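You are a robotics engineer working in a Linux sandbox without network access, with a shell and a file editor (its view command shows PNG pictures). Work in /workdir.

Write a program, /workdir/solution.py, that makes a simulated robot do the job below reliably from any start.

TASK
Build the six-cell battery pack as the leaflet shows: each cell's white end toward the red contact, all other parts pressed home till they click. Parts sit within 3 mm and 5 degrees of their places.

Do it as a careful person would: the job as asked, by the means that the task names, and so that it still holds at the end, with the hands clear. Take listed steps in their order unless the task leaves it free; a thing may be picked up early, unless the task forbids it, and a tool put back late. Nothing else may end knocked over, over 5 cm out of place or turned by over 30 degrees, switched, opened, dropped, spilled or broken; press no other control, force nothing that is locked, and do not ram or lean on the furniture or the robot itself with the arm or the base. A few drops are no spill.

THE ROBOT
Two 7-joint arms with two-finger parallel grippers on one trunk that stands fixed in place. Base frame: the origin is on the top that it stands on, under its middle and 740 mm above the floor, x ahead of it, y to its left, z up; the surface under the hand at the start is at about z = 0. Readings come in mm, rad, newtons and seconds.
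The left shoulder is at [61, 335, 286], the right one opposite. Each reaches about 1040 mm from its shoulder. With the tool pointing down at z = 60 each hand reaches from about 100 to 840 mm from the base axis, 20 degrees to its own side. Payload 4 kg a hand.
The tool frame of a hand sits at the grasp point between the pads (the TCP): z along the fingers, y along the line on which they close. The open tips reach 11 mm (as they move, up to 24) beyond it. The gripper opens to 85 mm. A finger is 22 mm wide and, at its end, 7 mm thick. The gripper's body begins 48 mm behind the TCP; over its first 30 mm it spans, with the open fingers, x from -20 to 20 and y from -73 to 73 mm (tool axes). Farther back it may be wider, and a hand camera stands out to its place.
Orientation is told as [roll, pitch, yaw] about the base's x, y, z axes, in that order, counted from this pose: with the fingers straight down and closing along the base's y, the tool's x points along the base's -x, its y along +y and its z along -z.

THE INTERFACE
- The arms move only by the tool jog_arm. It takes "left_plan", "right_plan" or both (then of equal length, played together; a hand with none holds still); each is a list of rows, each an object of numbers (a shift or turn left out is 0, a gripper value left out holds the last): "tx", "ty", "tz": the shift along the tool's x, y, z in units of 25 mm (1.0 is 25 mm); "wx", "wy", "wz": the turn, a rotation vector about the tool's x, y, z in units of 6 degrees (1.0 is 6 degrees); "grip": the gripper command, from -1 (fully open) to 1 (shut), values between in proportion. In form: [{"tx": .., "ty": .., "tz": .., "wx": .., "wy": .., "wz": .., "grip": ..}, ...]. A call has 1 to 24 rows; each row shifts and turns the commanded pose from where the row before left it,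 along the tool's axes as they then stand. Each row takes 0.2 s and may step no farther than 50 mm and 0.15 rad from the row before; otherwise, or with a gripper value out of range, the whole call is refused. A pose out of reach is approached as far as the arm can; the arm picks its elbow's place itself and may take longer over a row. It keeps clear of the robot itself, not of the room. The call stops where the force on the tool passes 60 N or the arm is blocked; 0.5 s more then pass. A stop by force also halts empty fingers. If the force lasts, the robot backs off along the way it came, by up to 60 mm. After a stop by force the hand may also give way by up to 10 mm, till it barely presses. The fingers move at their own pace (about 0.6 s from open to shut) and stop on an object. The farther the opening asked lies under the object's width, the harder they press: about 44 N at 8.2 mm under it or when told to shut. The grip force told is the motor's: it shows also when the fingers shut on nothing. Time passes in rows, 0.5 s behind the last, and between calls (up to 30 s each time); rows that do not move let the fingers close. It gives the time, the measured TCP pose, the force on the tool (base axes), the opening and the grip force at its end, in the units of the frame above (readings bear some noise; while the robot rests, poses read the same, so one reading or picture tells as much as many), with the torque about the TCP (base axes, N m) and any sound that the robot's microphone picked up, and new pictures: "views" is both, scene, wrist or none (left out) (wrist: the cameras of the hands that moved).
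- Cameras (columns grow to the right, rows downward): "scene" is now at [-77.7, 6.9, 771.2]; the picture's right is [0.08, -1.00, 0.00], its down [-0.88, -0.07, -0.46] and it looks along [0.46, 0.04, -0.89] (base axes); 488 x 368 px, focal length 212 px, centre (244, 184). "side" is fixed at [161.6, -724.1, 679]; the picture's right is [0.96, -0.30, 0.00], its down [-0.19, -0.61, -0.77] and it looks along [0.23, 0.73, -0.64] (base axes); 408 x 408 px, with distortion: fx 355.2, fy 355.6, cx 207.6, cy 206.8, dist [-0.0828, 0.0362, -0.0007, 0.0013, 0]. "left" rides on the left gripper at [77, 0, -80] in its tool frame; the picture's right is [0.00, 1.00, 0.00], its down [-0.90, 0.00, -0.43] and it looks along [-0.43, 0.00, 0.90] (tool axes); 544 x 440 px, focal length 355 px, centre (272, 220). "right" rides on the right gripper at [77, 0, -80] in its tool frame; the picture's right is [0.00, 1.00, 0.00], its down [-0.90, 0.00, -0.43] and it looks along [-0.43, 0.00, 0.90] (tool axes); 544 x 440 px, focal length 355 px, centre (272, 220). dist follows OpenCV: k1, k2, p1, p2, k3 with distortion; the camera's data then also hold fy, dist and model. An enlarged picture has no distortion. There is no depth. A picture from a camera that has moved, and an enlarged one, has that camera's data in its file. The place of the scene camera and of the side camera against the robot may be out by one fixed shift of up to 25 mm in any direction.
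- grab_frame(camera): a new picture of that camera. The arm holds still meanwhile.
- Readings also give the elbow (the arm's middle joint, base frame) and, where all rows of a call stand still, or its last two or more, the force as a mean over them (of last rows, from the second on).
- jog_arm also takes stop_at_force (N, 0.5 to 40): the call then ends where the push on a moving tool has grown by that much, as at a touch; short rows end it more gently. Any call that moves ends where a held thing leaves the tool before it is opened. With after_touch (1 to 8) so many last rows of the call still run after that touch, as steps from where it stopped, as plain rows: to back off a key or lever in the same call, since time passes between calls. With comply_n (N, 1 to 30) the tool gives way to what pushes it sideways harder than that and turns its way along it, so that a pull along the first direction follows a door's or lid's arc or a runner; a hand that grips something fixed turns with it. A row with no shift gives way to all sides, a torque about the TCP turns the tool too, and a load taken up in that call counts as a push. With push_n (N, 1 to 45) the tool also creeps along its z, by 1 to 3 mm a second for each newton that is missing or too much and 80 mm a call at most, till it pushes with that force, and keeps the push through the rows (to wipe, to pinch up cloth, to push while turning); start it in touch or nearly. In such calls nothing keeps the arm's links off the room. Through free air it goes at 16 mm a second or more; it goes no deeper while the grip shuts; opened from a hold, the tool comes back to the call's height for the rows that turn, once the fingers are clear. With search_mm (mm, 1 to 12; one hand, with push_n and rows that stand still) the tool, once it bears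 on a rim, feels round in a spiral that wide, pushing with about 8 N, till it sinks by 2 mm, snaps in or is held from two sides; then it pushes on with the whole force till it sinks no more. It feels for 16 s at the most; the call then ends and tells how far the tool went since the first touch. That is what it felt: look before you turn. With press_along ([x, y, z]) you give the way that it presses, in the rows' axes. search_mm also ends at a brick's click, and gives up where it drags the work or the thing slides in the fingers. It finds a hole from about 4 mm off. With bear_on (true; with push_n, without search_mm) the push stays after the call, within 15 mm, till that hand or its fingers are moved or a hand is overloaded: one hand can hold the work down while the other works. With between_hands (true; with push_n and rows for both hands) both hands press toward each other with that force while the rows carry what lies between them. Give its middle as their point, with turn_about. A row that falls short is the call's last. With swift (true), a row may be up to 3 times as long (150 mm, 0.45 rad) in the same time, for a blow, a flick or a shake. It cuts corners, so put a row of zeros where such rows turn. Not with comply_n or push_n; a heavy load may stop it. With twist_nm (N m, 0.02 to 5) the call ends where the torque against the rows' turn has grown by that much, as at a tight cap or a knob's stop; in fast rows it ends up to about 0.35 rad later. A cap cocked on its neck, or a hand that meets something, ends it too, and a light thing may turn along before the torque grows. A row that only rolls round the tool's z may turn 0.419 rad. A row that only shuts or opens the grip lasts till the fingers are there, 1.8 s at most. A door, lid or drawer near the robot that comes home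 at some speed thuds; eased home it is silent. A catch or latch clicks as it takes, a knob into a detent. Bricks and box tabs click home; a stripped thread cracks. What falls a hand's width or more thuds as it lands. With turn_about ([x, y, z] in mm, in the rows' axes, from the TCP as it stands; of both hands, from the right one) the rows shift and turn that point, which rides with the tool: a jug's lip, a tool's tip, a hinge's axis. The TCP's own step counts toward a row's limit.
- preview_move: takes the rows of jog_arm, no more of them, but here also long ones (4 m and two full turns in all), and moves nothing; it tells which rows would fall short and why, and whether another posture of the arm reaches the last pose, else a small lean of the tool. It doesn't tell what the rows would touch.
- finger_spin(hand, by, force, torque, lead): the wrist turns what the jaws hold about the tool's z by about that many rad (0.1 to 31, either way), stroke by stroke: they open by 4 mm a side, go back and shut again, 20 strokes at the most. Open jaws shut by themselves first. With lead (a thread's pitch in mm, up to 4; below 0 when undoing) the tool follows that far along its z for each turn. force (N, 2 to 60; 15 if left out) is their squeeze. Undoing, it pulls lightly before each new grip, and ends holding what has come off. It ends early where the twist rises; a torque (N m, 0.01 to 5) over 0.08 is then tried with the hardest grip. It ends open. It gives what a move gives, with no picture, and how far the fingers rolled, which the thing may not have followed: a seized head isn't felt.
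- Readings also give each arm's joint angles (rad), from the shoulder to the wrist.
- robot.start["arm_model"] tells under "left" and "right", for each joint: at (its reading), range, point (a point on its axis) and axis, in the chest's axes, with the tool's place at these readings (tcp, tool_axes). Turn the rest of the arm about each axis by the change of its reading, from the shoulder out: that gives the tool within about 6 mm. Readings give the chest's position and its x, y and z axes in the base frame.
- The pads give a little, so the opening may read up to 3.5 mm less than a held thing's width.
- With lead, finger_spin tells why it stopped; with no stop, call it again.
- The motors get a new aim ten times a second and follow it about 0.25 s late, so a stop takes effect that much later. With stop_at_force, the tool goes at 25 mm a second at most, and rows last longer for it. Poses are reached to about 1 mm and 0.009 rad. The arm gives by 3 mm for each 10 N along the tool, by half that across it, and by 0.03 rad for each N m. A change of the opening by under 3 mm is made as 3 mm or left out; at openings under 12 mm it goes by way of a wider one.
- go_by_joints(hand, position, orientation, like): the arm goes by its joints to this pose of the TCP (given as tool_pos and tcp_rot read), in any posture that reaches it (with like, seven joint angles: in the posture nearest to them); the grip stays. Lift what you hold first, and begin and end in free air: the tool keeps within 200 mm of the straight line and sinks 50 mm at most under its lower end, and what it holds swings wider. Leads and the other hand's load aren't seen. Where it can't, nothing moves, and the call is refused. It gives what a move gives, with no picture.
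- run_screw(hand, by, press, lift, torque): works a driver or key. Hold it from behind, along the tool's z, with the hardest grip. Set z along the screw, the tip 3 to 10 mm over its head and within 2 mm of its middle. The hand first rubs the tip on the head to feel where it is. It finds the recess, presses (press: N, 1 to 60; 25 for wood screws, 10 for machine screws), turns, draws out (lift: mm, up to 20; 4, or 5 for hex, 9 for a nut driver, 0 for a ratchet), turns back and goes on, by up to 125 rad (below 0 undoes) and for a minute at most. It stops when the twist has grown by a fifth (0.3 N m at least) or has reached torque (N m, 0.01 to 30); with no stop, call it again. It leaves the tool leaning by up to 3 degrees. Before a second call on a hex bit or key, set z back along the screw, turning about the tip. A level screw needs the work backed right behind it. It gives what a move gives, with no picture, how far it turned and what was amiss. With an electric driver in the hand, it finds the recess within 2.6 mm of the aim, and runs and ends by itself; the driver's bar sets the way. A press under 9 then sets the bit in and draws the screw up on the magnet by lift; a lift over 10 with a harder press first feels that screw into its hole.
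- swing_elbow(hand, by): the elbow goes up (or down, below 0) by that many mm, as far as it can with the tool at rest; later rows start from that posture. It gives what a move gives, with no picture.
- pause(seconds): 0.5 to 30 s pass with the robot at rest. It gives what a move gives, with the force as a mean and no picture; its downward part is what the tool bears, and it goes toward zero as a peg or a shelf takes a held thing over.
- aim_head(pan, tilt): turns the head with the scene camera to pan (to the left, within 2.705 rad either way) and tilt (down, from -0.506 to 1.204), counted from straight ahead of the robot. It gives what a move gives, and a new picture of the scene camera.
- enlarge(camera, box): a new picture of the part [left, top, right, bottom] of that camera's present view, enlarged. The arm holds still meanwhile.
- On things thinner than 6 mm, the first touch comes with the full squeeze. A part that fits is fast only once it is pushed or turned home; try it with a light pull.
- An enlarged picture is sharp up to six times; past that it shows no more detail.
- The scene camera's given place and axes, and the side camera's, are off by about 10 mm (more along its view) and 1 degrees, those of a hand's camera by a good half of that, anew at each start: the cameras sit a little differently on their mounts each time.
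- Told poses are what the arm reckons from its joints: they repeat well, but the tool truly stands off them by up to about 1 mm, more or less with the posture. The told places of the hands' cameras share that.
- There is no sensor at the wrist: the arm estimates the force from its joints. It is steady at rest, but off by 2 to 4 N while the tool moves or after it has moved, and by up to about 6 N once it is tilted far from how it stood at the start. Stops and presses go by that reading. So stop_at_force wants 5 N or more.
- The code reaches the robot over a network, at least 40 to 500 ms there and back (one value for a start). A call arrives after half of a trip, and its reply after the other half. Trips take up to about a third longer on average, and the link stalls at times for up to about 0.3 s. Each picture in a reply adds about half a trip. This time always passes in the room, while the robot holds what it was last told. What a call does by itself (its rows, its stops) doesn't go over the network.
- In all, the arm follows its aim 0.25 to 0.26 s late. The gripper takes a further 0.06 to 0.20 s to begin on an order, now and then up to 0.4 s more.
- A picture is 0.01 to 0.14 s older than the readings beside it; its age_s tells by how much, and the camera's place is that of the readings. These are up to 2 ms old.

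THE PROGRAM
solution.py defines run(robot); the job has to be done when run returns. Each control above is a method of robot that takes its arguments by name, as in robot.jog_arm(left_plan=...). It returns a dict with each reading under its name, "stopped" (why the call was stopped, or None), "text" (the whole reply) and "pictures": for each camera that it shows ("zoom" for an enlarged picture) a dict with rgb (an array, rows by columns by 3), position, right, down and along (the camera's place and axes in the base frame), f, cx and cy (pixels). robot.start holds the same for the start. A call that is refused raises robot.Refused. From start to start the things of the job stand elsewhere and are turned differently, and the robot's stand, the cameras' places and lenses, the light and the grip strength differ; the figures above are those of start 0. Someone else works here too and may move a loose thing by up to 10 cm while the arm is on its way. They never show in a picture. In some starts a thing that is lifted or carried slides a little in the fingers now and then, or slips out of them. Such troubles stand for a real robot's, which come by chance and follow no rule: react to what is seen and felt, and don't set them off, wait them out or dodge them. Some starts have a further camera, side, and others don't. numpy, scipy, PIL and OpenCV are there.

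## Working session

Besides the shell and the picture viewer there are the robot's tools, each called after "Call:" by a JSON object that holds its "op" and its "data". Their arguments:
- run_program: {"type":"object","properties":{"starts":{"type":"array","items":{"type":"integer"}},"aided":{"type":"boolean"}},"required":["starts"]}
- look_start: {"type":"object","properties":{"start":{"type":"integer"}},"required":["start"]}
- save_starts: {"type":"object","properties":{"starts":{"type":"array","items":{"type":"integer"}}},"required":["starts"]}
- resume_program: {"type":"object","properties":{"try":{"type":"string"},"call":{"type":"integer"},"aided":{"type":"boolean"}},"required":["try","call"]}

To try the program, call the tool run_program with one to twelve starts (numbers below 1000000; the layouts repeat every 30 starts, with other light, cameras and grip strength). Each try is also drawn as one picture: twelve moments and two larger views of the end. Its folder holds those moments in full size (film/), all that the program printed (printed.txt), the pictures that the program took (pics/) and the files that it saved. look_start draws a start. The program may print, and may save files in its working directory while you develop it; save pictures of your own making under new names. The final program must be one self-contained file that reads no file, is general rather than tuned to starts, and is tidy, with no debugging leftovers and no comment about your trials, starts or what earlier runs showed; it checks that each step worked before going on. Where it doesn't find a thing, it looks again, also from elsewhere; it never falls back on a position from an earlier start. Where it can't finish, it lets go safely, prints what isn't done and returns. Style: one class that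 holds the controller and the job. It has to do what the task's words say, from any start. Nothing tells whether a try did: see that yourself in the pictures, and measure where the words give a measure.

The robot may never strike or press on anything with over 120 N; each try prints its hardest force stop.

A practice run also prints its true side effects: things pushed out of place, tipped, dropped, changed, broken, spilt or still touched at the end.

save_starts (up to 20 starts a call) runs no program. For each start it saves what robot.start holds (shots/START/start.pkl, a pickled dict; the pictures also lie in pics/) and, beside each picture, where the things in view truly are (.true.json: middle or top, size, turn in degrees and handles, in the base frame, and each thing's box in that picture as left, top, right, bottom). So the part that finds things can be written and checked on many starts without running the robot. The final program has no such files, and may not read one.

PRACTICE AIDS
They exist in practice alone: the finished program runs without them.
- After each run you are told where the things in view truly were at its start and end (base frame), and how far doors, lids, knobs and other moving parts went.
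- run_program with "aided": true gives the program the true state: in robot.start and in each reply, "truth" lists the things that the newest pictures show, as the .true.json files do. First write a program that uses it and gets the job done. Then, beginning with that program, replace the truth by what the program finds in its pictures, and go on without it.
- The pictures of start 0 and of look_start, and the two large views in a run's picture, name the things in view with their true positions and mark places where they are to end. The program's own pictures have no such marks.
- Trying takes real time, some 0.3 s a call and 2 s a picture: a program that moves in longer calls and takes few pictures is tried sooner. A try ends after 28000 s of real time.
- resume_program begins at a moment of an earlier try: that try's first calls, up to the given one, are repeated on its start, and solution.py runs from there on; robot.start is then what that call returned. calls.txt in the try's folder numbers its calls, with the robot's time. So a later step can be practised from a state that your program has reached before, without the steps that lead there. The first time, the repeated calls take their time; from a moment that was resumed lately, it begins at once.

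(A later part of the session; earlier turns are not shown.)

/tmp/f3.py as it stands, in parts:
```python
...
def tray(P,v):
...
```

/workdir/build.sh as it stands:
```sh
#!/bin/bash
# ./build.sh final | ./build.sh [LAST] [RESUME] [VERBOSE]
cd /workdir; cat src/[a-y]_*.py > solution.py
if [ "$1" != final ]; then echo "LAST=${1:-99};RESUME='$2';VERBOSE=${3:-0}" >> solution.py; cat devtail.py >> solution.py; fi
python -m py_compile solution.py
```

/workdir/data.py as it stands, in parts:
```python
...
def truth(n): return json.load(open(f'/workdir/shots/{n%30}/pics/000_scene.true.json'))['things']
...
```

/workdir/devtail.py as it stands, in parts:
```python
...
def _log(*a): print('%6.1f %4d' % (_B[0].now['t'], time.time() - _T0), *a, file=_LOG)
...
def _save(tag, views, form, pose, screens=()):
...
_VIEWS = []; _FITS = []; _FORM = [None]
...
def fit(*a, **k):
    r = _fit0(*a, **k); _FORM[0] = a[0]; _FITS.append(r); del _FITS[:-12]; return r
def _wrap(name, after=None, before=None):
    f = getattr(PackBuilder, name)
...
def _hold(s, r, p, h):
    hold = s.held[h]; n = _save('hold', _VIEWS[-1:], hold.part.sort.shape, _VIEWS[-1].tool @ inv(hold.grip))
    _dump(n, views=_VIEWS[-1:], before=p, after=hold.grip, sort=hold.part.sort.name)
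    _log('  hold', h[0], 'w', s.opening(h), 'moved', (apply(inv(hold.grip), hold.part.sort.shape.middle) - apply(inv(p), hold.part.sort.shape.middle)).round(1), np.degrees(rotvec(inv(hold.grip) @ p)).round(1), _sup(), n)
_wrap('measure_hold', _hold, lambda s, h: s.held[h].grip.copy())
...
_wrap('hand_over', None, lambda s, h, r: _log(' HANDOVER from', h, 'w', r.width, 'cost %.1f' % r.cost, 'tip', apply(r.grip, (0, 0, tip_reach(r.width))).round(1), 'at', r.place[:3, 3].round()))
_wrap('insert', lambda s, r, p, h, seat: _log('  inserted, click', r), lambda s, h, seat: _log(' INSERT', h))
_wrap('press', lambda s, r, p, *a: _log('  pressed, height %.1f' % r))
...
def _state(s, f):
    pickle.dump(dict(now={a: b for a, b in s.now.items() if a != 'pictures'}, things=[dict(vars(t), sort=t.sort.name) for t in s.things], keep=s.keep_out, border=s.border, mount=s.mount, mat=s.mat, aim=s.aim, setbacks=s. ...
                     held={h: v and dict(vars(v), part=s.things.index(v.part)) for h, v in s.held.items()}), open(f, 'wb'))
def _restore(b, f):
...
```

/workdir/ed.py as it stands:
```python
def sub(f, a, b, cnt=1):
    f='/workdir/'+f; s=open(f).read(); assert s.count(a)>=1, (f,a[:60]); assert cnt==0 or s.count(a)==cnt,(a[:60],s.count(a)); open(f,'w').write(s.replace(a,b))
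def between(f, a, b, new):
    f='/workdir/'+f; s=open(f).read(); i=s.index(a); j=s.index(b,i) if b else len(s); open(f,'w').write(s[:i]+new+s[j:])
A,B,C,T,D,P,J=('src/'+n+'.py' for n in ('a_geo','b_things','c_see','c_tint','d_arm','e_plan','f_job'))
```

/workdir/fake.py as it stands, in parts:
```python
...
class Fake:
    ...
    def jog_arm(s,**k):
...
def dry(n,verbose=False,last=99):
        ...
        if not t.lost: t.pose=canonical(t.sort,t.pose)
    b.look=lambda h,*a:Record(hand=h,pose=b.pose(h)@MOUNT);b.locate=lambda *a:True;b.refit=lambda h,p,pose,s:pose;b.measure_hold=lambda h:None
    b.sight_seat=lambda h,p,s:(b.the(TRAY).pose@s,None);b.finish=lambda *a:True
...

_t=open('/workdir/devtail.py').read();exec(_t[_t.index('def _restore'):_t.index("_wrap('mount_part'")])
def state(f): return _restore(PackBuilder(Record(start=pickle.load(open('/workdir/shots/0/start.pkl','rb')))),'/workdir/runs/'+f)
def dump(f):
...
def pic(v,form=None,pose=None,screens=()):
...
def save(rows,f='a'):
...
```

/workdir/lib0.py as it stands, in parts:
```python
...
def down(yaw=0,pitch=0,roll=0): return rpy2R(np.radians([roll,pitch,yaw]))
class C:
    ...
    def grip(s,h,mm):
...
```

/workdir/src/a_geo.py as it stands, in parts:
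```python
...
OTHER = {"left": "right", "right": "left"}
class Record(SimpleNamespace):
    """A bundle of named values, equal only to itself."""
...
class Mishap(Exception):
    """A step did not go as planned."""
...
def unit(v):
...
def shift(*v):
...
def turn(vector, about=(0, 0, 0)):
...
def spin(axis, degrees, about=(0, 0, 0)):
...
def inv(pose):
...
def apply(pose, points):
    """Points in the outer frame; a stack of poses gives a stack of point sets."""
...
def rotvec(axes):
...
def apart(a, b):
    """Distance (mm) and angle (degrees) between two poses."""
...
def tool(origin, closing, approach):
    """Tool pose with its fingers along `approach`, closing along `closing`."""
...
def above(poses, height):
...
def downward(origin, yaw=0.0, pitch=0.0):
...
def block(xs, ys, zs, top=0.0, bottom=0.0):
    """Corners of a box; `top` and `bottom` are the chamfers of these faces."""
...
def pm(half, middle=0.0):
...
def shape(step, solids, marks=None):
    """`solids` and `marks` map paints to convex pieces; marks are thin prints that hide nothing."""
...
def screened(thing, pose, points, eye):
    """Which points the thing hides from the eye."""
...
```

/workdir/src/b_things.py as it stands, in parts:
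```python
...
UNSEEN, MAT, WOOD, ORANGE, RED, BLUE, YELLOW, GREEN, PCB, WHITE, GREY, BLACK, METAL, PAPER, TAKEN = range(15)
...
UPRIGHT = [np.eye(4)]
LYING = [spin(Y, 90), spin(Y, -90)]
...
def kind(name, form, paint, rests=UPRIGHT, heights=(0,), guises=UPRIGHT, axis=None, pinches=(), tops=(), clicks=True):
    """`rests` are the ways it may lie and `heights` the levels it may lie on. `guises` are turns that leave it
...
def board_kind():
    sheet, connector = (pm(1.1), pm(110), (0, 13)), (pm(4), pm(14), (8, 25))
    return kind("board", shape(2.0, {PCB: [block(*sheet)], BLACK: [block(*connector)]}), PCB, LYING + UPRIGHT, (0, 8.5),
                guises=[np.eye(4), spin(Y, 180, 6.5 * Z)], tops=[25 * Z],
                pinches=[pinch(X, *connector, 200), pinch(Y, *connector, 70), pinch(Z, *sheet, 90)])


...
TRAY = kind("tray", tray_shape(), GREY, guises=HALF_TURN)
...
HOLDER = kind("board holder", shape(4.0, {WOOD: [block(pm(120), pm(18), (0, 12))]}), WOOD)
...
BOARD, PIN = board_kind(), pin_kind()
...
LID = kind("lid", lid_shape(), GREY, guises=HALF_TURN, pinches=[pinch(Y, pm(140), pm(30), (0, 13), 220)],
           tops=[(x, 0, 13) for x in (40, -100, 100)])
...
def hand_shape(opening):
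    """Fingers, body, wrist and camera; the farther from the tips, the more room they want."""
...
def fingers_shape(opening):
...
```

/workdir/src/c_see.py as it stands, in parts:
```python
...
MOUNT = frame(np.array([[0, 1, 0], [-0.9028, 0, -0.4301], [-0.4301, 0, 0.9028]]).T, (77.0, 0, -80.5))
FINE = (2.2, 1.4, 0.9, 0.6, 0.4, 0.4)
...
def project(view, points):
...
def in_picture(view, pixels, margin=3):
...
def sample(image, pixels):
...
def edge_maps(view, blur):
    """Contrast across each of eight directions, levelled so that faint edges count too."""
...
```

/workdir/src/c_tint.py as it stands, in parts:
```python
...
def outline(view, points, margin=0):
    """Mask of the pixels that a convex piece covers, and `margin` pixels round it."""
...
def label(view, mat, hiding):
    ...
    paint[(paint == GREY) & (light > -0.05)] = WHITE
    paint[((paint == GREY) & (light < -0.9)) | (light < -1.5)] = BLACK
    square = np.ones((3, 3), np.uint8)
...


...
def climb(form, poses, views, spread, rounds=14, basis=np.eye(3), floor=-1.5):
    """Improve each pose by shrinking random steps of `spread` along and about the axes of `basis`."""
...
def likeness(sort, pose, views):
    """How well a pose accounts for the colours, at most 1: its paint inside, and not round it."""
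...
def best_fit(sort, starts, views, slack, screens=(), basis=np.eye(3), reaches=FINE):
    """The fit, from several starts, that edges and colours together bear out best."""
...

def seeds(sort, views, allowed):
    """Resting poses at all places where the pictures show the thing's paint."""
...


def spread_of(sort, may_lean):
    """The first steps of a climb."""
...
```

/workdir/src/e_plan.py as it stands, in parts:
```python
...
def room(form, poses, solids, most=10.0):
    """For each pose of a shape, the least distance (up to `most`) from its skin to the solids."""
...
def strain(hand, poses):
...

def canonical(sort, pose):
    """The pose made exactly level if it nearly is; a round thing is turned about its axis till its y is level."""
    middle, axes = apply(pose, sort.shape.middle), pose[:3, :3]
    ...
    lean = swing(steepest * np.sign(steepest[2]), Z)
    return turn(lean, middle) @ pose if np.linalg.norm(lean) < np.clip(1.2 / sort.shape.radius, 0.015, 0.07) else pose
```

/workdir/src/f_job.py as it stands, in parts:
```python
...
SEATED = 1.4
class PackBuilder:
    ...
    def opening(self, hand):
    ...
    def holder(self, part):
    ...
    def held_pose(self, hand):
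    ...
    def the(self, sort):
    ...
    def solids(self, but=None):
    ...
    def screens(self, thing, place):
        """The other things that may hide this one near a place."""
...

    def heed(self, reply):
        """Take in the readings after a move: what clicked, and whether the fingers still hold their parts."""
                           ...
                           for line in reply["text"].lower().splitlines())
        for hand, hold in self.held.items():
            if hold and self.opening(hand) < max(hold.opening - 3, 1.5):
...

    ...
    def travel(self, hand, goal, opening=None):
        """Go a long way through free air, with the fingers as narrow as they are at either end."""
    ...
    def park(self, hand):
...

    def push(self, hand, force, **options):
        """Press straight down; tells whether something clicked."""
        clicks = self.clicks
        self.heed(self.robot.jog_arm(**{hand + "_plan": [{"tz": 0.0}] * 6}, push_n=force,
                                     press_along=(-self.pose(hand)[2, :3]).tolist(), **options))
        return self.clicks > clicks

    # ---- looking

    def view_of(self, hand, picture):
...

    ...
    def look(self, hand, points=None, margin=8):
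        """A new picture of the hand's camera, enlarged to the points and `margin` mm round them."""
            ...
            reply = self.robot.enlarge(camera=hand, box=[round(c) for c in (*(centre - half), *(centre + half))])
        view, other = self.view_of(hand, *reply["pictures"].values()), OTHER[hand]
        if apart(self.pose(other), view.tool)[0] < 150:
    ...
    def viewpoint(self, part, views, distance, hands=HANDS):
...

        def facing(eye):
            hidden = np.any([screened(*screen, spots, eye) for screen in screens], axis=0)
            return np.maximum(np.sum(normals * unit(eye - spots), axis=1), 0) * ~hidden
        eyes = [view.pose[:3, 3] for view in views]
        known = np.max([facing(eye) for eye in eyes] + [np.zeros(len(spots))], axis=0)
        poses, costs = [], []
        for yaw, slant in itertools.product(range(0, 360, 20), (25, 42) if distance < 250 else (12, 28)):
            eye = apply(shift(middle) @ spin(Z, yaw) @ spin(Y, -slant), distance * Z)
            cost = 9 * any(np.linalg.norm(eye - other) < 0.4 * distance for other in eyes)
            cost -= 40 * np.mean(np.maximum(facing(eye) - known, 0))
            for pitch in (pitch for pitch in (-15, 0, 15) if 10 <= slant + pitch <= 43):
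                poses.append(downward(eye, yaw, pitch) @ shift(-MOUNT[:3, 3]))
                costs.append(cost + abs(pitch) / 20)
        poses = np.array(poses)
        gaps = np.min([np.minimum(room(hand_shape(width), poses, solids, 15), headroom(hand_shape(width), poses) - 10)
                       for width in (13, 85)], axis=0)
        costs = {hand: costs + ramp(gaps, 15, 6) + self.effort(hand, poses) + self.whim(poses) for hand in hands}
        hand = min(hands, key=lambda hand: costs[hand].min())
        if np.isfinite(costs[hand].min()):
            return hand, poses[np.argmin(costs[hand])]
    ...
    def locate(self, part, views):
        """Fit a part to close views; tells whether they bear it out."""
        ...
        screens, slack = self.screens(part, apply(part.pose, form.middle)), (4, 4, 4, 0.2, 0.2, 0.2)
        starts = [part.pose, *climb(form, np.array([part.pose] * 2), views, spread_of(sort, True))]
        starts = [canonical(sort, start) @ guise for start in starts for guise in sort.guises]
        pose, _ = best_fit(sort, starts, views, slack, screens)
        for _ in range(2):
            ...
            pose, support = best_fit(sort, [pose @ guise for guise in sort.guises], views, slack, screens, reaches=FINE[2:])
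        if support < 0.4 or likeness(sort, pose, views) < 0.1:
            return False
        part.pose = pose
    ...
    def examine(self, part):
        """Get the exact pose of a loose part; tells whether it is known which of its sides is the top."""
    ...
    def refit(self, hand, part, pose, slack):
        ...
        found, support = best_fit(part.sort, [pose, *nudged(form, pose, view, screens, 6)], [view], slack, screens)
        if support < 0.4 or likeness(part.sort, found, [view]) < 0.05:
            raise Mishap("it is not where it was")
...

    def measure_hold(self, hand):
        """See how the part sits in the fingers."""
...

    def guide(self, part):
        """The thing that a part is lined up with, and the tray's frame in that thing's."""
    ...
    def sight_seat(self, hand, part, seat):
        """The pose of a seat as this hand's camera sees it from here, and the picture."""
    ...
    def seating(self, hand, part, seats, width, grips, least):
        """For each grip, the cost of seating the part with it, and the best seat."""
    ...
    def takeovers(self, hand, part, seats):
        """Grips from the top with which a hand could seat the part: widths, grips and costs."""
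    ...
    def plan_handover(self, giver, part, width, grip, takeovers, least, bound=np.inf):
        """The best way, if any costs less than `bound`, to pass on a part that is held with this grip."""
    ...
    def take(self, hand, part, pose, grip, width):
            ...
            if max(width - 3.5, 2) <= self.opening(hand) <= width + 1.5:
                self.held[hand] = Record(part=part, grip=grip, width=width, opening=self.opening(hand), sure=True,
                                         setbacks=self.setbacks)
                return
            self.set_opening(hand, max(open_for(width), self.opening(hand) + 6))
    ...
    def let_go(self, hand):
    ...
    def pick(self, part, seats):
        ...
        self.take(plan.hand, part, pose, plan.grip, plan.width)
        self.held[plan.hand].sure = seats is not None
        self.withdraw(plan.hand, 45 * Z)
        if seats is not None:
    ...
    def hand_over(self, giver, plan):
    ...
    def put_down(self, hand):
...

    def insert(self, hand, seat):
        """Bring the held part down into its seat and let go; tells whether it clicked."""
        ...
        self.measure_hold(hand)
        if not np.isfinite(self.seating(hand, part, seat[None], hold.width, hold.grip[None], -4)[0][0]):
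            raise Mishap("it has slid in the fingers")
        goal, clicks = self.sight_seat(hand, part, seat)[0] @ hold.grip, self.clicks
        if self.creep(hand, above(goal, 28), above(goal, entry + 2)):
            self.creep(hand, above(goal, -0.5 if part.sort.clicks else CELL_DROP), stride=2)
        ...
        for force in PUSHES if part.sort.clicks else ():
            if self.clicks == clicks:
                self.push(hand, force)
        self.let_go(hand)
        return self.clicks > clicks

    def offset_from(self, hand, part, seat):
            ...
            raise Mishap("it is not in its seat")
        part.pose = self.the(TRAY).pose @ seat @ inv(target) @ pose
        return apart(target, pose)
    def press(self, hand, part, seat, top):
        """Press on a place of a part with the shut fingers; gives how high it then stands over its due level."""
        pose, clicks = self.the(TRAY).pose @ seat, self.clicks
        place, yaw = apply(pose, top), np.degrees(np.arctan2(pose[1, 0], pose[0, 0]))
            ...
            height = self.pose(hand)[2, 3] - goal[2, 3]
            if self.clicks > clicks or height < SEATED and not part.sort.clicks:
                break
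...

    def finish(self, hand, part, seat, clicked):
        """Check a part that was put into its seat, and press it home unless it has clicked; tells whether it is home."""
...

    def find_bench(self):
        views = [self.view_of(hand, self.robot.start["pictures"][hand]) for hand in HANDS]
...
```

View /workdir/v/a.png

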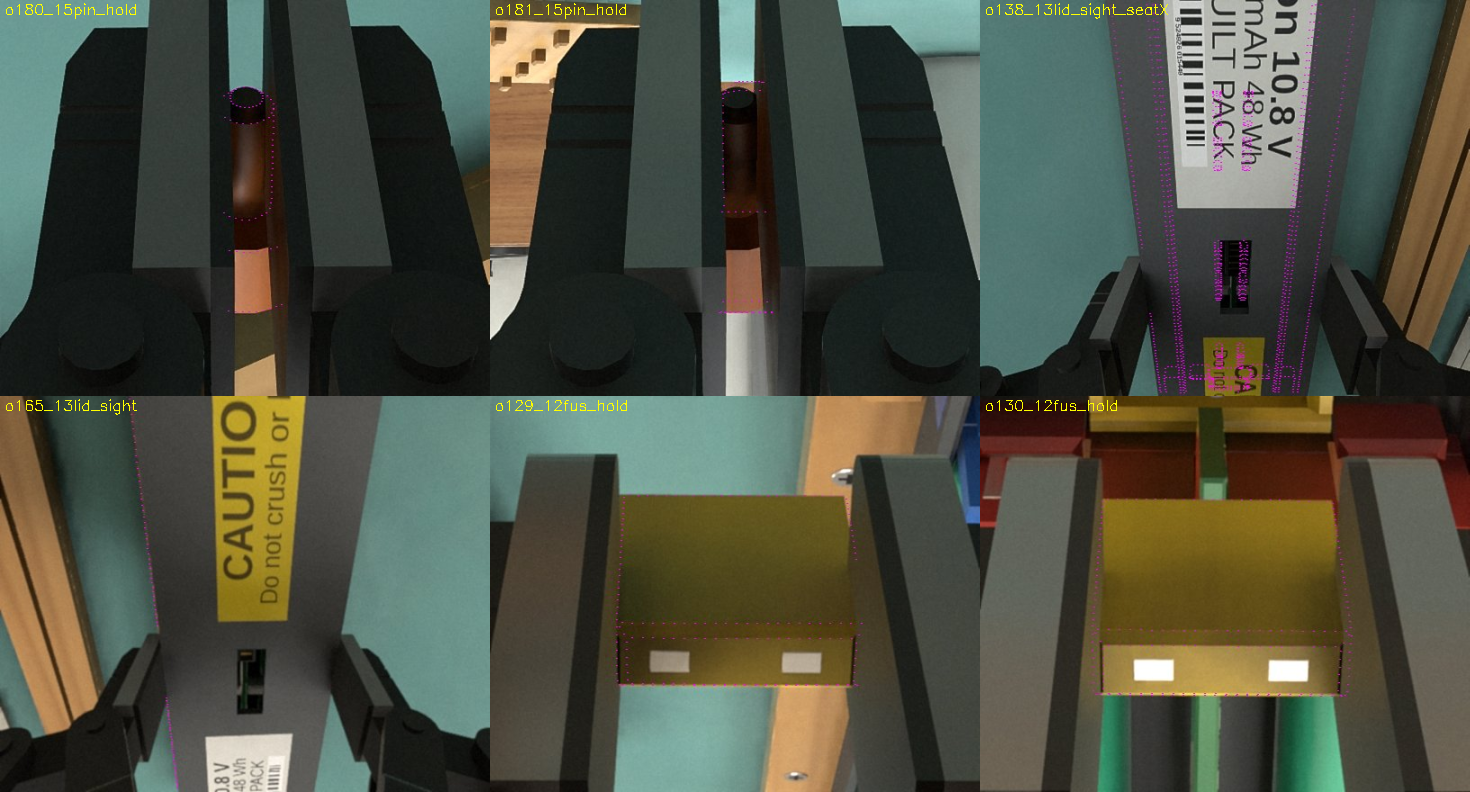

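```bash
cd /workdir && python - <<'EOF'
from ed import *
open('/workdir/'+T,'a').write('''

def has_slid(form, grip, before, after):
    """Whether a held thing has moved between two pictures of its hand's camera, in which it slides up or down."""
    pose, shown = before.tool @ inv(grip), False
    for solid in form.solids:
        shown |= outline(before, apply(pose, solid))
    for screen, place in before.screens:
        for solid in screen.solids:
            shown &= ~outline(before, apply(place, solid), 3)
    rows, columns = np.nonzero(shown)
    if len(rows) < 100:
        return True
    pixels = (np.column_stack([columns, rows])[::len(rows) // 8000 + 1] - before.centre) / before.f
    steps = np.arange(-40, 41) * 0.2 / np.linalg.norm(apply(inv(before.pose), apply(pose, form.middle)))
    old = sample(edge_maps(before, 2.0)[4], pixels[None] * before.f + before.centre)
    new = sample(edge_maps(after, 2.0)[4], (pixels + steps[:, None, None] * (0, 1)) * after.f + after.centre)
    match = np.corrcoef(old, new)[0, 1:]
    has_slid.debug = match
    return not match[39:42].max() > max(0.3, 0.95 * match.max())
''')
EOF
./build.sh final; cat data.py | head -20; python - <<'EOF'
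from fake import *
import glob
for run in sorted(glob.glob('runs/01[6-9]*')+glob.glob('runs/02*')):
    prev=None
    for f in sorted(glob.glob(run+'/o*_hold.pkl')):
        b,V,part,d=dump(f[5:-4]);v=V[0]
        if prev and prev[0].hand==v.hand and np.allclose(prev[1],d['before']):
            r=has_slid(part.sort.shape,prev[1],prev[0],v);m=has_slid.debug
            print(f[5:-9],r,'%.2f at %d, m0 %.2f, far %.2f'%(m.max(),m.argmax()-40,m[39:42].max(),np.r_[m[:35],m[46:]].max()),np.round(apart(d['before'],d['after']),1))
        prev=v,d['after']
EOF
```

```text
from dev import *
def files(): return {int(f.split('start')[1].split('/')[0]):f for f in sorted(glob.glob('/workdir/runs/01[12]_start*/survey.pkl'))}
def truth(n): return json.load(open(f'/workdir/shots/{n%30}/pics/000_scene.true.json'))['things']
MO=pickle.load(open('/workdir/v/mounts.pkl','rb'))
def views(n):
    out=[]
    for p in pickle.load(open(files()[n],'rb')):
        v=make_view(p);v.tool=v.pose@inv(MOUNT);v.pose=v.tool@MO[n,p['hand']];v.opening=p['opening'];v.hand=p['hand'];out.append(v)
    return out
def ortho(v,xs,ys,z):
    G=np.stack([*np.meshgrid(xs,ys,indexing='ij'),np.full((len(xs),len(ys)),z)],-1);u=project(v,G)
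    return sample(v.rgb,u),in_picture(v,u)&(u[...,1]<300)
def labelled(n):
    V=views(n)
    for h in HANDS:
        m=mat_tint([v for v in V if v.hand==h])
        for v in V:
            if v.hand==h: label(v,m,[apply(v.tool,p) for p in finger_pieces(v.opening)])
    return V
PAL=np.array([(0,0,0),(110,110,40),(90,150,200),(0,110,255),(0,0,255),(255,60,0),(0,255,255),(100,255,0),(0,130,0),(255,255,255),(140,140,140),(70,60,70)],np.uint8)
017_start1/o008_00bri False 0.93 at 0, m0 0.93, far 0.03 [0.3 0.3]
017_start1/o011_00bri False 0.87 at 0, m0 0.87, far 0.29 [0.2 0.4]
017_start1/o018_01bri False 0.94 at 0, m0 0.94, far 0.17 [0.1 0.2]
017_start4/o004_00bri False 0.91 at 0, m0 0.91, far 0.17 [0.1 0.2]
018_start1/o004_00bri False 0.90 at 0, m0 0.90, far 0.15 [0.1 0.3]
018_start1/o007_00bri False 0.89 at 0, m0 0.89, far 0.17 [0.3 0.3]
018_start1/o014_01bri False 0.94 at 0, m0 0.94, far 0.14 [0.1 0.1]
018_start1/o017_01bri False 0.86 at 0, m0 0.86, far 0.17 [0.3 0.6]
018_start1/o024_02bri False 0.85 at 0, m0 0.85, far 0.30 [0.4 0.4]
018_start1/o027_02bri False 0.74 at 0, m0 0.74, far 0.30 [0.3 0.4]
018_start1/o036_03bri False 0.81 at 0, m0 0.81, far 0.30 [0.8 0.2]
018_start1/o059_03bri False 0.76 at 0, m0 0.76, far 0.28 [1.3 0.8]
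018_start4/o004_00bri False 0.91 at 0, m0 0.91, far 0.17 [0.1 0.2]
018_start4/o007_00bri False 0.86 at 0, m0 0.86, far 0.23 [0.8 0.9]
018_start4/o014_01bri False 0.91 at 0, m0 0.91, far 0.13 [0.2 0.1]
018_start4/o017_01bri False 0.88 at 0, m0 0.88, far 0.20 [0.2 0.5]
018_start4/o025_02bri False 0.88 at 0, m0 0.88, far 0.27 [0.2 0.5]
018_start4/o028_02bri False 0.72 at 0, m0 0.72, far 0.29 [0.2 0.4]
018_start4/o037_02bri False 0.91 at 0, m0 0.91, far 0.43 [1.1 0.8]
018_start4/o046_02bri False 0.90 at 0, m0 0.90, far 0.45 [0.1 0.1]
018_start4/o049_02bri False 0.97 at 0, m0 0.97, far 0.44 [0.1 0.1]
018_start4/o058_03bri False 0.83 at 0, m0 0.83, far 0.29 [0.4 0.4]
018_start4/o061_03bri False 0.75 at 0, m0 0.75, far 0.37 [0.4 0.7]
018_start4/o070_03bri False 0.90 at 0, m0 0.90, far 0.44 [0.1 0.1]
018_start4/o079_04cel False 0.86 at 0, m0 0.86, far 0.36 [1.1 1.1]
018_start4/o088_04cel False 0.84 at 0, m0 0.84, far 0.33 [0.1 0. ]
018_start4/o097_04cel False 0.85 at 0, m0 0.85, far 0.30 [0.1 0. ]
018_start4/o106_04cel False 0.84 at 0, m0 0.84, far 0.33 [0.5 0.3]
018_start4/o115_04cel False 0.86 at 0, m0 0.86, far 0.38 [0.6 0.7]
018_start4/o124_04cel False 0.85 at 0, m0 0.85, far 0.36 [0.2 0.2]
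018_start4/o133_04cel False 0.83 at 0, m0 0.83, far 0.35 [0.4 0.2]
018_start4/o142_04cel False 0.84 at 0, m0 0.84, far 0.33 [0.2 0.2]
018_start4/o151_04cel False 0.86 at 0, m0 0.86, far 0.34 [0.9 0.8]
018_start4/o160_04cel False 0.86 at 0, m0 0.86, far 0.34 [0.6 0.6]
018_start4/o169_04cel False 0.84 at 0, m0 0.84, far 0.33 [0.6 0.4]
018_start4/o178_04cel False 0.84 at 0, m0 0.84, far 0.31 [0.2 0.2]
018_start4/o187_04cel False 0.85 at 0, m0 0.85, far 0.31 [0.5 0.6]
018_start4/o196_04cel False 0.84 at 0, m0 0.84, far 0.33 [0.6 0.4]
021_start2/o004_00bri False 0.90 at 0, m0 0.90, far 0.12 [0.  0.1]
021_start2/o007_00bri False 0.92 at 0, m0 0.92, far 0.19 [1.2 1. ]
021_start2/o014_01bri False 0.86 at 0, m0 0.86, far 0.15 [0.3 0.4]
021_start2/o017_01bri True 0.87 at -9, m0 -0.01, far 0.87 [1.9 1.1]
021_start2/o024_02bri False 0.81 at 0, m0 0.81, far 0.30 [2.8 5.3]
021_start2/o027_02bri False 0.81 at 0, m0 0.81, far 0.42 [0.2 0.4]
021_start2/o034_03bri False 0.84 at 0, m0 0.84, far 0.30 [0.1 0.1]
021_start4/o004_00bri False 0.92 at 0, m0 0.92, far 0.17 [0.3 0.3]
021_start4/o007_00bri False 0.87 at 0, m0 0.87, far 0.17 [0.2 0.5]
021_start4/o014_01bri False 0.91 at 0, m0 0.91, far 0.14 [0.  0.1]
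021_start4/o017_01bri False 0.87 at 0, m0 0.87, far 0.21 [0.2 0.5]
021_start4/o024_02bri False 0.84 at 0, m0 0.84, far 0.31 [0.4 0.1]
021_start4/o027_02bri False 0.74 at 0, m0 0.74, far 0.29 [0.8 0.4]
021_start4/o034_03bri False 0.81 at 0, m0 0.81, far 0.28 [0.3 0.3]
021_start4/o037_03bri False 0.76 at 0, m0 0.76, far 0.32 [0.6 0.9]
021_start4/o044_04cel False 0.86 at 0, m0 0.86, far 0.37 [0.1 0.3]
021_start4/o051_05cel False 0.75 at 0, m0 0.75, far 0.30 [0.4 0.5]
021_start4/o058_06cel False 0.76 at 0, m0 0.76, far 0.34 [0.6 0.7]
021_start4/o065_07cel False 0.86 at 0, m0 0.86, far 0.42 [0.5 0.8]
021_start4/o072_08cel False 0.74 at 0, m0 0.74, far 0.24 [0.2 0.2]
021_start4/o079_09cel False 0.75 at 0, m0 0.75, far 0.20 [0.1 0.4]
021_start4/o101_10boa False 0.92 at 0, m0 0.92, far 0.77 [4.5 3.6]
021_start4/o116_11swi False 0.79 at 0, m0 0.79, far 0.33 [1.4 1.3]
021_start4/o119_11swi False 0.72 at 0, m0 0.72, far 0.28 [0.5 0.7]
021_start4/o127_12fus False 0.88 at 0, m0 0.88, far 0.30 [0.  0.1]
021_start4/o130_12fus False 0.78 at 0, m0 0.78, far 0.24 [2.3 0.7]
021_start4/o137_13lid False 0.94 at 0, m0 0.94, far 0.66 [0. 0.]
021_start4/o140_13lid False 0.96 at 0, m0 0.96, far 0.67 [0. 0.]
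021_start4/o146_13lid False 0.94 at 0, m0 0.94, far 0.66 [0. 0.]
021_start4/o149_13lid False 0.96 at 0, m0 0.96, far 0.67 [0. 0.]
021_start4/o155_13lid False 0.89 at 0, m0 0.89, far 0.65 [0.1 0.2]
021_start4/o158_13lid False 0.94 at 0, m0 0.94, far 0.66 [0. 0.]
021_start4/o164_13lid False 0.86 at 0, m0 0.86, far 0.63 [0.3 0.9]
021_start4/o171_14pin False 0.85 at 0, m0 0.85, far 0.32 [0.7 0.1]
021_start4/o174_14pin False 0.71 at 0, m0 0.71, far 0.09 [0.3 0.1]
021_start4/o181_15pin False 0.80 at 0, m0 0.80, far 0.21 [16.5 46.9]
021_start4/o186_15pin False 0.81 at 0, m0 0.81, far 0.29 [0.4 0.5]
021_start4/o189_15pin False 0.73 at 0, m0 0.73, far 0.12 [0.7 0.2]
```

```bash
cd /workdir && grep -h "o017_01bri" runs/021_start2/log.txt | cut -c1-150; python - <<'EOF'
from ed import *
between(T,'def has_slid',None,'''def slide_between(form, grip, before, after):
    """How far a held thing has slid along the fingers from one picture of their camera to another; None if it
    no longer looks the same."""
    pose, slides = before.tool @ inv(grip), np.arange(-16, 57) / 4
    shown = np.any([outline(before, apply(pose, solid)) for solid in form.solids], axis=0)
    for screen, place in before.screens:
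        shown &= ~np.any([outline(before, apply(place, solid), 3) for solid in screen.solids], axis=0)
    pixels = np.argwhere(shown)[::shown.sum() // 8000 + 1, ::-1]
    if len(pixels) < 100:
        return None
    middle = apply(pose, form.middle)
    moves = project(before, middle + slides[:, None] * before.tool[:3, 2]) - project(before, middle)
    places = (pixels + moves[:, None] - before.centre) * after.f / before.f + after.centre
    match = np.corrcoef(sample(edge_maps(before, 2.0)[4], pixels[None]), sample(edge_maps(after, 2.0)[4], places))[0, 1:]
    return slides[np.argmax(match)] if match.max() > 0.45 else None
''')
sub(T,'''paint[((paint == GREY) & (light < -0.9)) | (light < -1.5)] = BLACK''','''paint[((paint == GREY) & (light < -0.9)) | ((paint == WOOD) & (light < -1.05)) | (light < -1.5)] = BLACK''')
sub(B,'''    return kind("board", shape(2.0, {PCB: [block(*sheet)], BLACK: [block(*connector)]}), PCB, LYING + UPRIGHT, (0, 8.5),
                guises=[np.eye(4), spin(Y, 180, 6.5 * Z)], tops=[25 * Z],''','''    form = shape(2.0, {PCB: [block(*sheet)], BLACK: [block(*connector, top=0.8)]},
                 {WOOD: [block(pm(2.5), pm(9.8), (25, 25.06))]})
    return kind("board", form, PCB, LYING + UPRIGHT, (0, 8.5), guises=[np.eye(4), spin(Y, 180, 6.5 * Z)], tops=[25 * Z],''')
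sub(P,'''def canonical(sort, pose):
    """The pose made exactly level if it nearly is; a round thing is turned about its axis till its y is level."""''','''def canonical(sort, pose, leeway=1):
    """The pose made exactly level if it nearly is; a round thing is turned about its axis till its y is level."""''')
sub(P,'''    return turn(lean, middle) @ pose if np.linalg.norm(lean) < np.clip(1.2 / sort.shape.radius, 0.015, 0.07) else pose''','''    nearly = np.linalg.norm(lean) < leeway * np.clip(1.2 / sort.shape.radius, 0.015, 0.07)
    return turn(lean, middle) @ pose if nearly else pose''')
# locate
sub(J,'''        starts = [part.pose, *climb(form, np.array([part.pose] * 2), views, spread_of(sort, True))]
        starts = [canonical(sort, start) @ guise for start in starts for guise in sort.guises]
''','''        starts = [canonical(sort, start, leeway) @ guise for guise in sort.guises for start, leeway in zip(
            [part.pose, *climb(form, np.array([part.pose] * 3), views, spread_of(sort, True))], (8, 1, 8, 1))]
''')
sub(J,'''        if support < 0.4 or likeness(sort, pose, views) < 0.1:
            return False''','''        if not borne_out(sort, pose, support, views):
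            return False''')
sub(J,'''        if support < 0.4 or likeness(part.sort, found, [view]) < 0.05:''','''        if not borne_out(part.sort, found, support, [view]):''')
sub(T,'''def seeds(sort''','''def borne_out(sort, pose, support, views):
    """Whether edges and colours together show that the thing is there."""
    return support > 0.4 and support + likeness(sort, pose, views) > 0.7


def seeds(sort''')
# hold
between(J,'    def measure_hold','    def guide','''    def look_at_hold(self, hand):
        return self.look(hand, apply(self.held_pose(hand), self.held[hand].part.sort.shape.corners))

    def measure_hold(self, hand):
        """See how the part sits in the fingers, unless that is known and it hasn't slid."""
        hold, view = self.held[hand], self.look_at_hold(hand)
        sort, form = hold.part.sort, hold.part.sort.shape
        slide = slide_between(form, hold.grip, hold.view, view)
        if hold.sure and slide is not None and abs(slide) < 0.6:
            return
        start, swivel = view.tool @ shift(0, 0, slide or 0) @ inv(hold.grip), min(0.3, 8 / form.radius)
        axes, slack = view.tool[:3, :3], (3, 0.5, 3, 0.02, swivel / 2, 0.02)
        pose, support = best_fit(sort, [start], [view], slack, basis=axes)
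        if slide is None or support < 0.6:
            starts = climb(form, np.array([start] * 2), [view], np.array([4, 0, 4, 0, swivel, 0]), 14, axes)
            pose, support = best_fit(sort, [start, *starts], [view], slack, basis=axes)
        hold.sure = support > 0.3
        if not hold.sure:
            raise Mishap("it is not plain how it sits in the fingers")
        hold.grip, hold.view = inv(pose) @ view.tool, view

''')
sub(J,'''opening=self.opening(hand), sure=True,
                                         setbacks=self.setbacks)
                return''','''opening=self.opening(hand), sure=False,
                                         setbacks=self.setbacks)
                self.held[hand].view = self.look_at_hold(hand)
                return''')
sub(J,'''        self.held[plan.hand].sure = seats is not None
''','')
# listening
between(J,'    def heed','        for hand, hold in self.held.items():','''    def listen(self, reply):
        self.clicks += any(line.startswith("heard") and ("snap" in line or "click" in line)
                           for line in reply["text"].lower().splitlines())

    def heed(self, reply):
        """Take in the readings after a move: what clicked, and whether the fingers still hold their parts."""
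        self.now = reply
        self.listen(reply)
''')
sub(J,'''        view, other = self.view_of(hand, *reply''','''        self.listen(reply)
        view, other = self.view_of(hand, *reply''')
# viewpoints
between(J,'        def facing(eye):','        poses = np.array(poses)\n        gaps','''        def facing(eye):
            hidden = np.any([screened(*screen, spots, eye) for screen in screens], axis=0)
            return np.maximum(np.sum(normals * unit(eye - spots), axis=1), 0) * ~hidden

        def framed(tool_pose):
            lens = Record(**{**vars(self.lens["left"]), "pose": tool_pose @ MOUNT})
            return in_picture(lens, project(lens, spots)) & ~screened(fingers_shape(85), tool_pose, spots, lens.pose[:3, 3])
        eyes = [view.pose[:3, 3] for view in views]
        known = np.max([facing(view.pose[:3, 3]) * framed(view.tool) for view in views] + [np.zeros(len(spots))], axis=0)
        poses, costs = [], []
        for yaw, slant in itertools.product(range(0, 360, 20), (25, 42) if distance < 250 else (12, 28)):
            eye = apply(shift(middle) @ spin(Z, yaw) @ spin(Y, -slant), distance * Z)
            gain = np.maximum(facing(eye) - known, 0)
            for pitch in (pitch for pitch in (-15, 0, 15) if 10 <= slant + pitch <= 43):
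                poses.append(downward(eye, yaw, pitch) @ shift(-MOUNT[:3, 3]))
                seen = framed(poses[-1])
                costs.append(9 * any(np.linalg.norm(eye - other) < 0.4 * distance for other in eyes)
                             - 40 * np.mean(gain * seen) - 10 * np.mean(seen) + abs(pitch) / 20)
''')
# insertion
between(J,'    def insert','        if not np.isfinite(self.seating(hand, part, seat[None]','''    def lookout(self, hand, expected):
        """Where a hand stands to see a seat: over it, or beside it if the held part would hide the tray."""
        hold, aside = self.held[hand], 75 * (self.held[hand].part.sort is LID)
        poses = np.array([above(expected @ shift(0, side * aside, 0) @ hold.grip, 32) for side in (1, -1)])
        return poses[np.argmin(strain(hand, poses) - room(hand_shape(hold.width), poses, self.solids(), 20))]

    def insert(self, hand, seat):
        """Bring the held part down into its seat, push till it clicks, and let go."""
        hold, part = self.held[hand], self.held[hand].part
        expected, heights = self.the(TRAY).pose @ seat, np.arange(30.0)
        tight = room(part.sort.shape, np.array([above(expected, h) for h in heights]), self.solids(), 3) < 1.5
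        entry = heights[tight].max(initial=5)
        self.park(OTHER[hand])
        self.travel(hand, self.lookout(hand, expected))
        self.measure_hold(hand)
''')
sub(J,'''        goal, clicks = self.sight_seat(hand, part, seat)[0] @ hold.grip, self.clicks
''','''        goal, part.seat = self.sight_seat(hand, part, seat)[0] @ hold.grip, seat
''')
sub(J,'''            if self.clicks == clicks:
                self.push(hand, force)
        self.let_go(hand)
        return self.clicks > clicks
''','''            if not self.clicks:
                self.push(hand, force)
        self.let_go(hand)
''')
between(J,'    def push(self','    # ---- looking','''    def push(self, hand, force, **options):
        """Press straight down."""
        self.heed(self.robot.jog_arm(**{hand + "_plan": [{"tz": 0.0}] * 6}, push_n=force,
                                     press_along=(-self.pose(hand)[2, :3]).tolist(), **options))

''')
sub(J,'pose, clicks = self.the(TRAY).pose @ seat, self.clicks','pose = self.the(TRAY).pose @ seat')
sub(J,'if self.clicks > clicks or height < SEATED and not part.sort.clicks:','if self.clicks if part.sort.clicks else height < SEATED:')
between(J,'    def finish','    def find_bench','''    def finish(self, hand, part, seat):
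        """Press home a part that was put into its seat and hasn't clicked; tells whether it is home then."""
        distance, angle = self.offset_from(hand, part, seat)
        if distance < 10 and angle < 12:
            for top in part.sort.tops:
                height = self.press(hand, part, seat, top)
                if self.clicks if part.sort.clicks else abs(height) < SEATED:
                    return True
        raise Mishap("it did not go home")

    def advance(self, part, seats):
        """Take a part one step toward its seat; tells whether it is home."""
        if not self.holder(part):
            self.pick(part, seats if self.examine(part) else None)
        hand = self.holder(part)
        hold = self.held[hand]
        if hold.sure and self.setbacks < hold.setbacks + 2:
            cost, seat = (value[0] for value in self.seating(hand, part, seats, hold.width, hold.grip[None], -2.5))
            if np.isfinite(cost):
                self.insert(hand, seats[seat])
                return part.sort.clicks and self.clicks or self.finish(hand, part, seats[seat])
            plan = self.plan_handover(hand, part, hold.width, hold.grip, self.takeovers(OTHER[hand], part, seats), 0.8)
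            if plan:
                self.hand_over(hand, plan)
                return False
        self.put_down(hand)
        return False

    def mount_part(self, sort, seats):
        """Bring a part of this kind into its seat; tells whether that worked."""
        part = min((thing for thing in self.things if thing.sort is sort and not thing.home), key=lambda thing: thing.lost)
        self.setbacks, self.clicks, part.seat = 0, 0, seats[0]
        for _ in range(14):
            try:
                part.home = self.advance(part, seats)
            except (Mishap, self.robot.Refused) as mishap:
                print(f"{sort.name}: {mishap}")
                self.setbacks += 1
                part.home = sort.clicks and self.clicks and not self.holder(part)
            if part.home:
                part.pose, part.lost = self.the(TRAY).pose @ part.seat, False
                return True
        return False

''')
sub('devtail.py',"_log('  inserted, click', r)","_log('  inserted, click', s.clicks)")
sub('devtail.py',"held={h: v and dict(vars(v), part=s.things.index(v.part))","held={h: v and dict(vars(v), part=s.things.index(v.part), view=None)")
sub('devtail.py',"""    hold = s.held[h]; n = _save('hold'""","""    hold = s.held[h]
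    if hold.view is not _VIEWS[-1]: return
    n = _save('hold'""")
sub('devtail.py',"_log('  hold', h[0], 'w', s.opening(h),","_log('  hold', h[0], 'w', s.opening(h), 'slide', _SL[0],")
sub('devtail.py',"def _wrap(name,","""_SL = [0]; _sl0 = slide_between
def slide_between(*a): _SL[0] = _sl0(*a); return _SL[0]
def _wrap(name,""")
sub('fake.py',"b.look=lambda h,*a:Record(hand=h,pose=b.pose(h)@MOUNT);","b.look=lambda h,*a:Record(hand=h,pose=b.pose(h)@MOUNT,tool=b.pose(h));")
sub('fake.py',"b.measure_hold=lambda h:None","b.measure_hold=lambda h:setattr(b.held[h],'sure',True)")
EOF
./build.sh final; python - <<'EOF'
from fake import *
import glob
for o in ('083','085','087','098','105','108'):
    b,V,part,d=dump('021_start4/o'+o);part.pose=d['before'];part.lost=False;t=time.time()
    r=b.locate(part,V);print(o,r,part.pose[:3,3].round(1),np.degrees(rotvec(part.pose)).round(1),'like %.2f'%likeness(part.sort,part.pose,V),'sup %.2f'%fit(part.sort.shape,part.pose,V,(.4,),(.01,)*3+(1e-5,)*3,b.screens(part,part.pose[:3,3]))[1],round(time.time()-t,1))
EOF
```

```text
 234.9  183   hold r w 52.5 moved [1.3 0.  0.8] [ 0.  -1.1  0.3] (87 86 87) o017_01bri_hold
083 True [521.9 -35.   16.1] [ 1.6 14.3 -0.2] like 0.15 sup 0.59 0.5
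085 True [523.4 -48.7  21.7] [-178.6   -0.2  -20.8] like 0.07 sup 0.80 0.5
087 True [525.8 -39.    9.3] [  1.   -1.9 179.9] like 0.31 sup 0.77 0.4
098 True [526.1 -38.1  10.4] [  -0.     0.  -179.9] like 0.35 sup 0.65 0.5
105 True [476.9  25.7   4.2] [-68.9  69.5  68.9] like 0.69 sup 0.95 0.4
108 True [476.8  25.6   4.5] [-68.8  69.6  68.8] like 0.74 sup 0.96 0.4
```

```bash
cd /workdir && python - <<'EOF'
from fake import *
for n in range(0,30,1):
    for t in truth(n):
        if 'board' in t['name'] and 'holder' not in t['name'] and n in (1,2,4,5,7,8,9,10,12): print(n,{k:v for k,v in t.items() if k not in('box','name')})
print([t for t in truth(4) if 'holder' in t['name']])
b,V,part,d=dump('021_start4/o083');P0=d['before'];form=BOARD.shape;sc=b.screens(part,P0[:3,3])
print(b.the(HOLDER).pose.round(2))
rows=[]
for st in (P0,shift(0,0,0)@P0@spin(Y,180,6.5*Z)):
    P,s=fit(form,st,V,FINE,(4,4,4,.2,.2,.2),sc);print(P[:3,3].round(1),np.degrees(rotvec(P)).round(1),s,likeness(BOARD,P,V))
P,s=fit(form,P0,V,FINE,(4,4,4,.2,.2,.2),sc)
part.pose=P0;part.lost=False;V0=[Record(**vars(v)) for v in V];b.locate(part,V)
def crop(v,pose):
    c=project(v,apply(pose,(0,0,15))).astype(int);im=pic(v,form,pose,sc);return cv2.resize(im[c[1]-50:c[1]+50,c[0]-80:c[0]+80],None,fx=3,fy=3,interpolation=cv2.INTER_NEAREST)
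save([[crop(v,P0),crop(v,P),crop(w,part.pose)] for v,w in zip(V0,V)])
EOF
```

```text
1 {'centre': [516.0, -14.0, 21.0], 'size': [220.0, 8.0, 25.0], 'yaw': -85.0, 'tilt': 0, 'foot_top_z': [8.0, 33.0]}
2 {'centre': [517.0, 72.0, 21.0], 'size': [220.0, 8.0, 25.0], 'yaw': -88.0, 'tilt': 0, 'foot_top_z': [8.0, 33.0]}
4 {'centre': [524.0, -40.0, 21.0], 'size': [220.0, 8.0, 25.0], 'yaw': -90.0, 'tilt': 0, 'foot_top_z': [8.0, 33.0]}
5 {'centre': [503.0, -88.0, 21.0], 'size': [220.0, 8.0, 25.0], 'yaw': -89.0, 'tilt': 0, 'foot_top_z': [8.0, 33.0]}
7 {'centre': [525.0, 65.0, 21.0], 'size': [220.0, 8.0, 25.0], 'yaw': -90.0, 'tilt': 0, 'foot_top_z': [8.0, 33.0]}
8 {'centre': [507.0, 37.0, 21.0], 'size': [220.0, 8.0, 25.0], 'yaw': -91.0, 'tilt': 0, 'foot_top_z': [8.0, 33.0]}
9 {'centre': [517.0, 87.0, 21.0], 'size': [220.0, 8.0, 25.0], 'yaw': -94.0, 'tilt': 0, 'foot_top_z': [8.0, 33.0]}
10 {'centre': [523.0, 10.0, 21.0], 'size': [220.0, 8.0, 25.0], 'yaw': -99.0, 'tilt': 0, 'foot_top_z': [8.0, 33.0]}
12 {'centre': [521.0, 5.0, 21.0], 'size': [220.0, 8.0, 25.0], 'yaw': -98.0, 'tilt': 0, 'foot_top_z': [8.0, 33.0]}
[]
[[ -0.     1.     0.   525.88]
 [ -1.    -0.     0.   -38.89]
 [  0.     0.     1.    -0.  ]
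 [  0.     0.     0.     1.  ]]
[526.2 -39.3   7.8] [ 1.1 -2.9 -0.3] 0.5691948 0.12116167145488531
[525.8 -38.7  21.7] [  -0.  -176.    -0.2] 0.67760736 -0.004185587657464163
```

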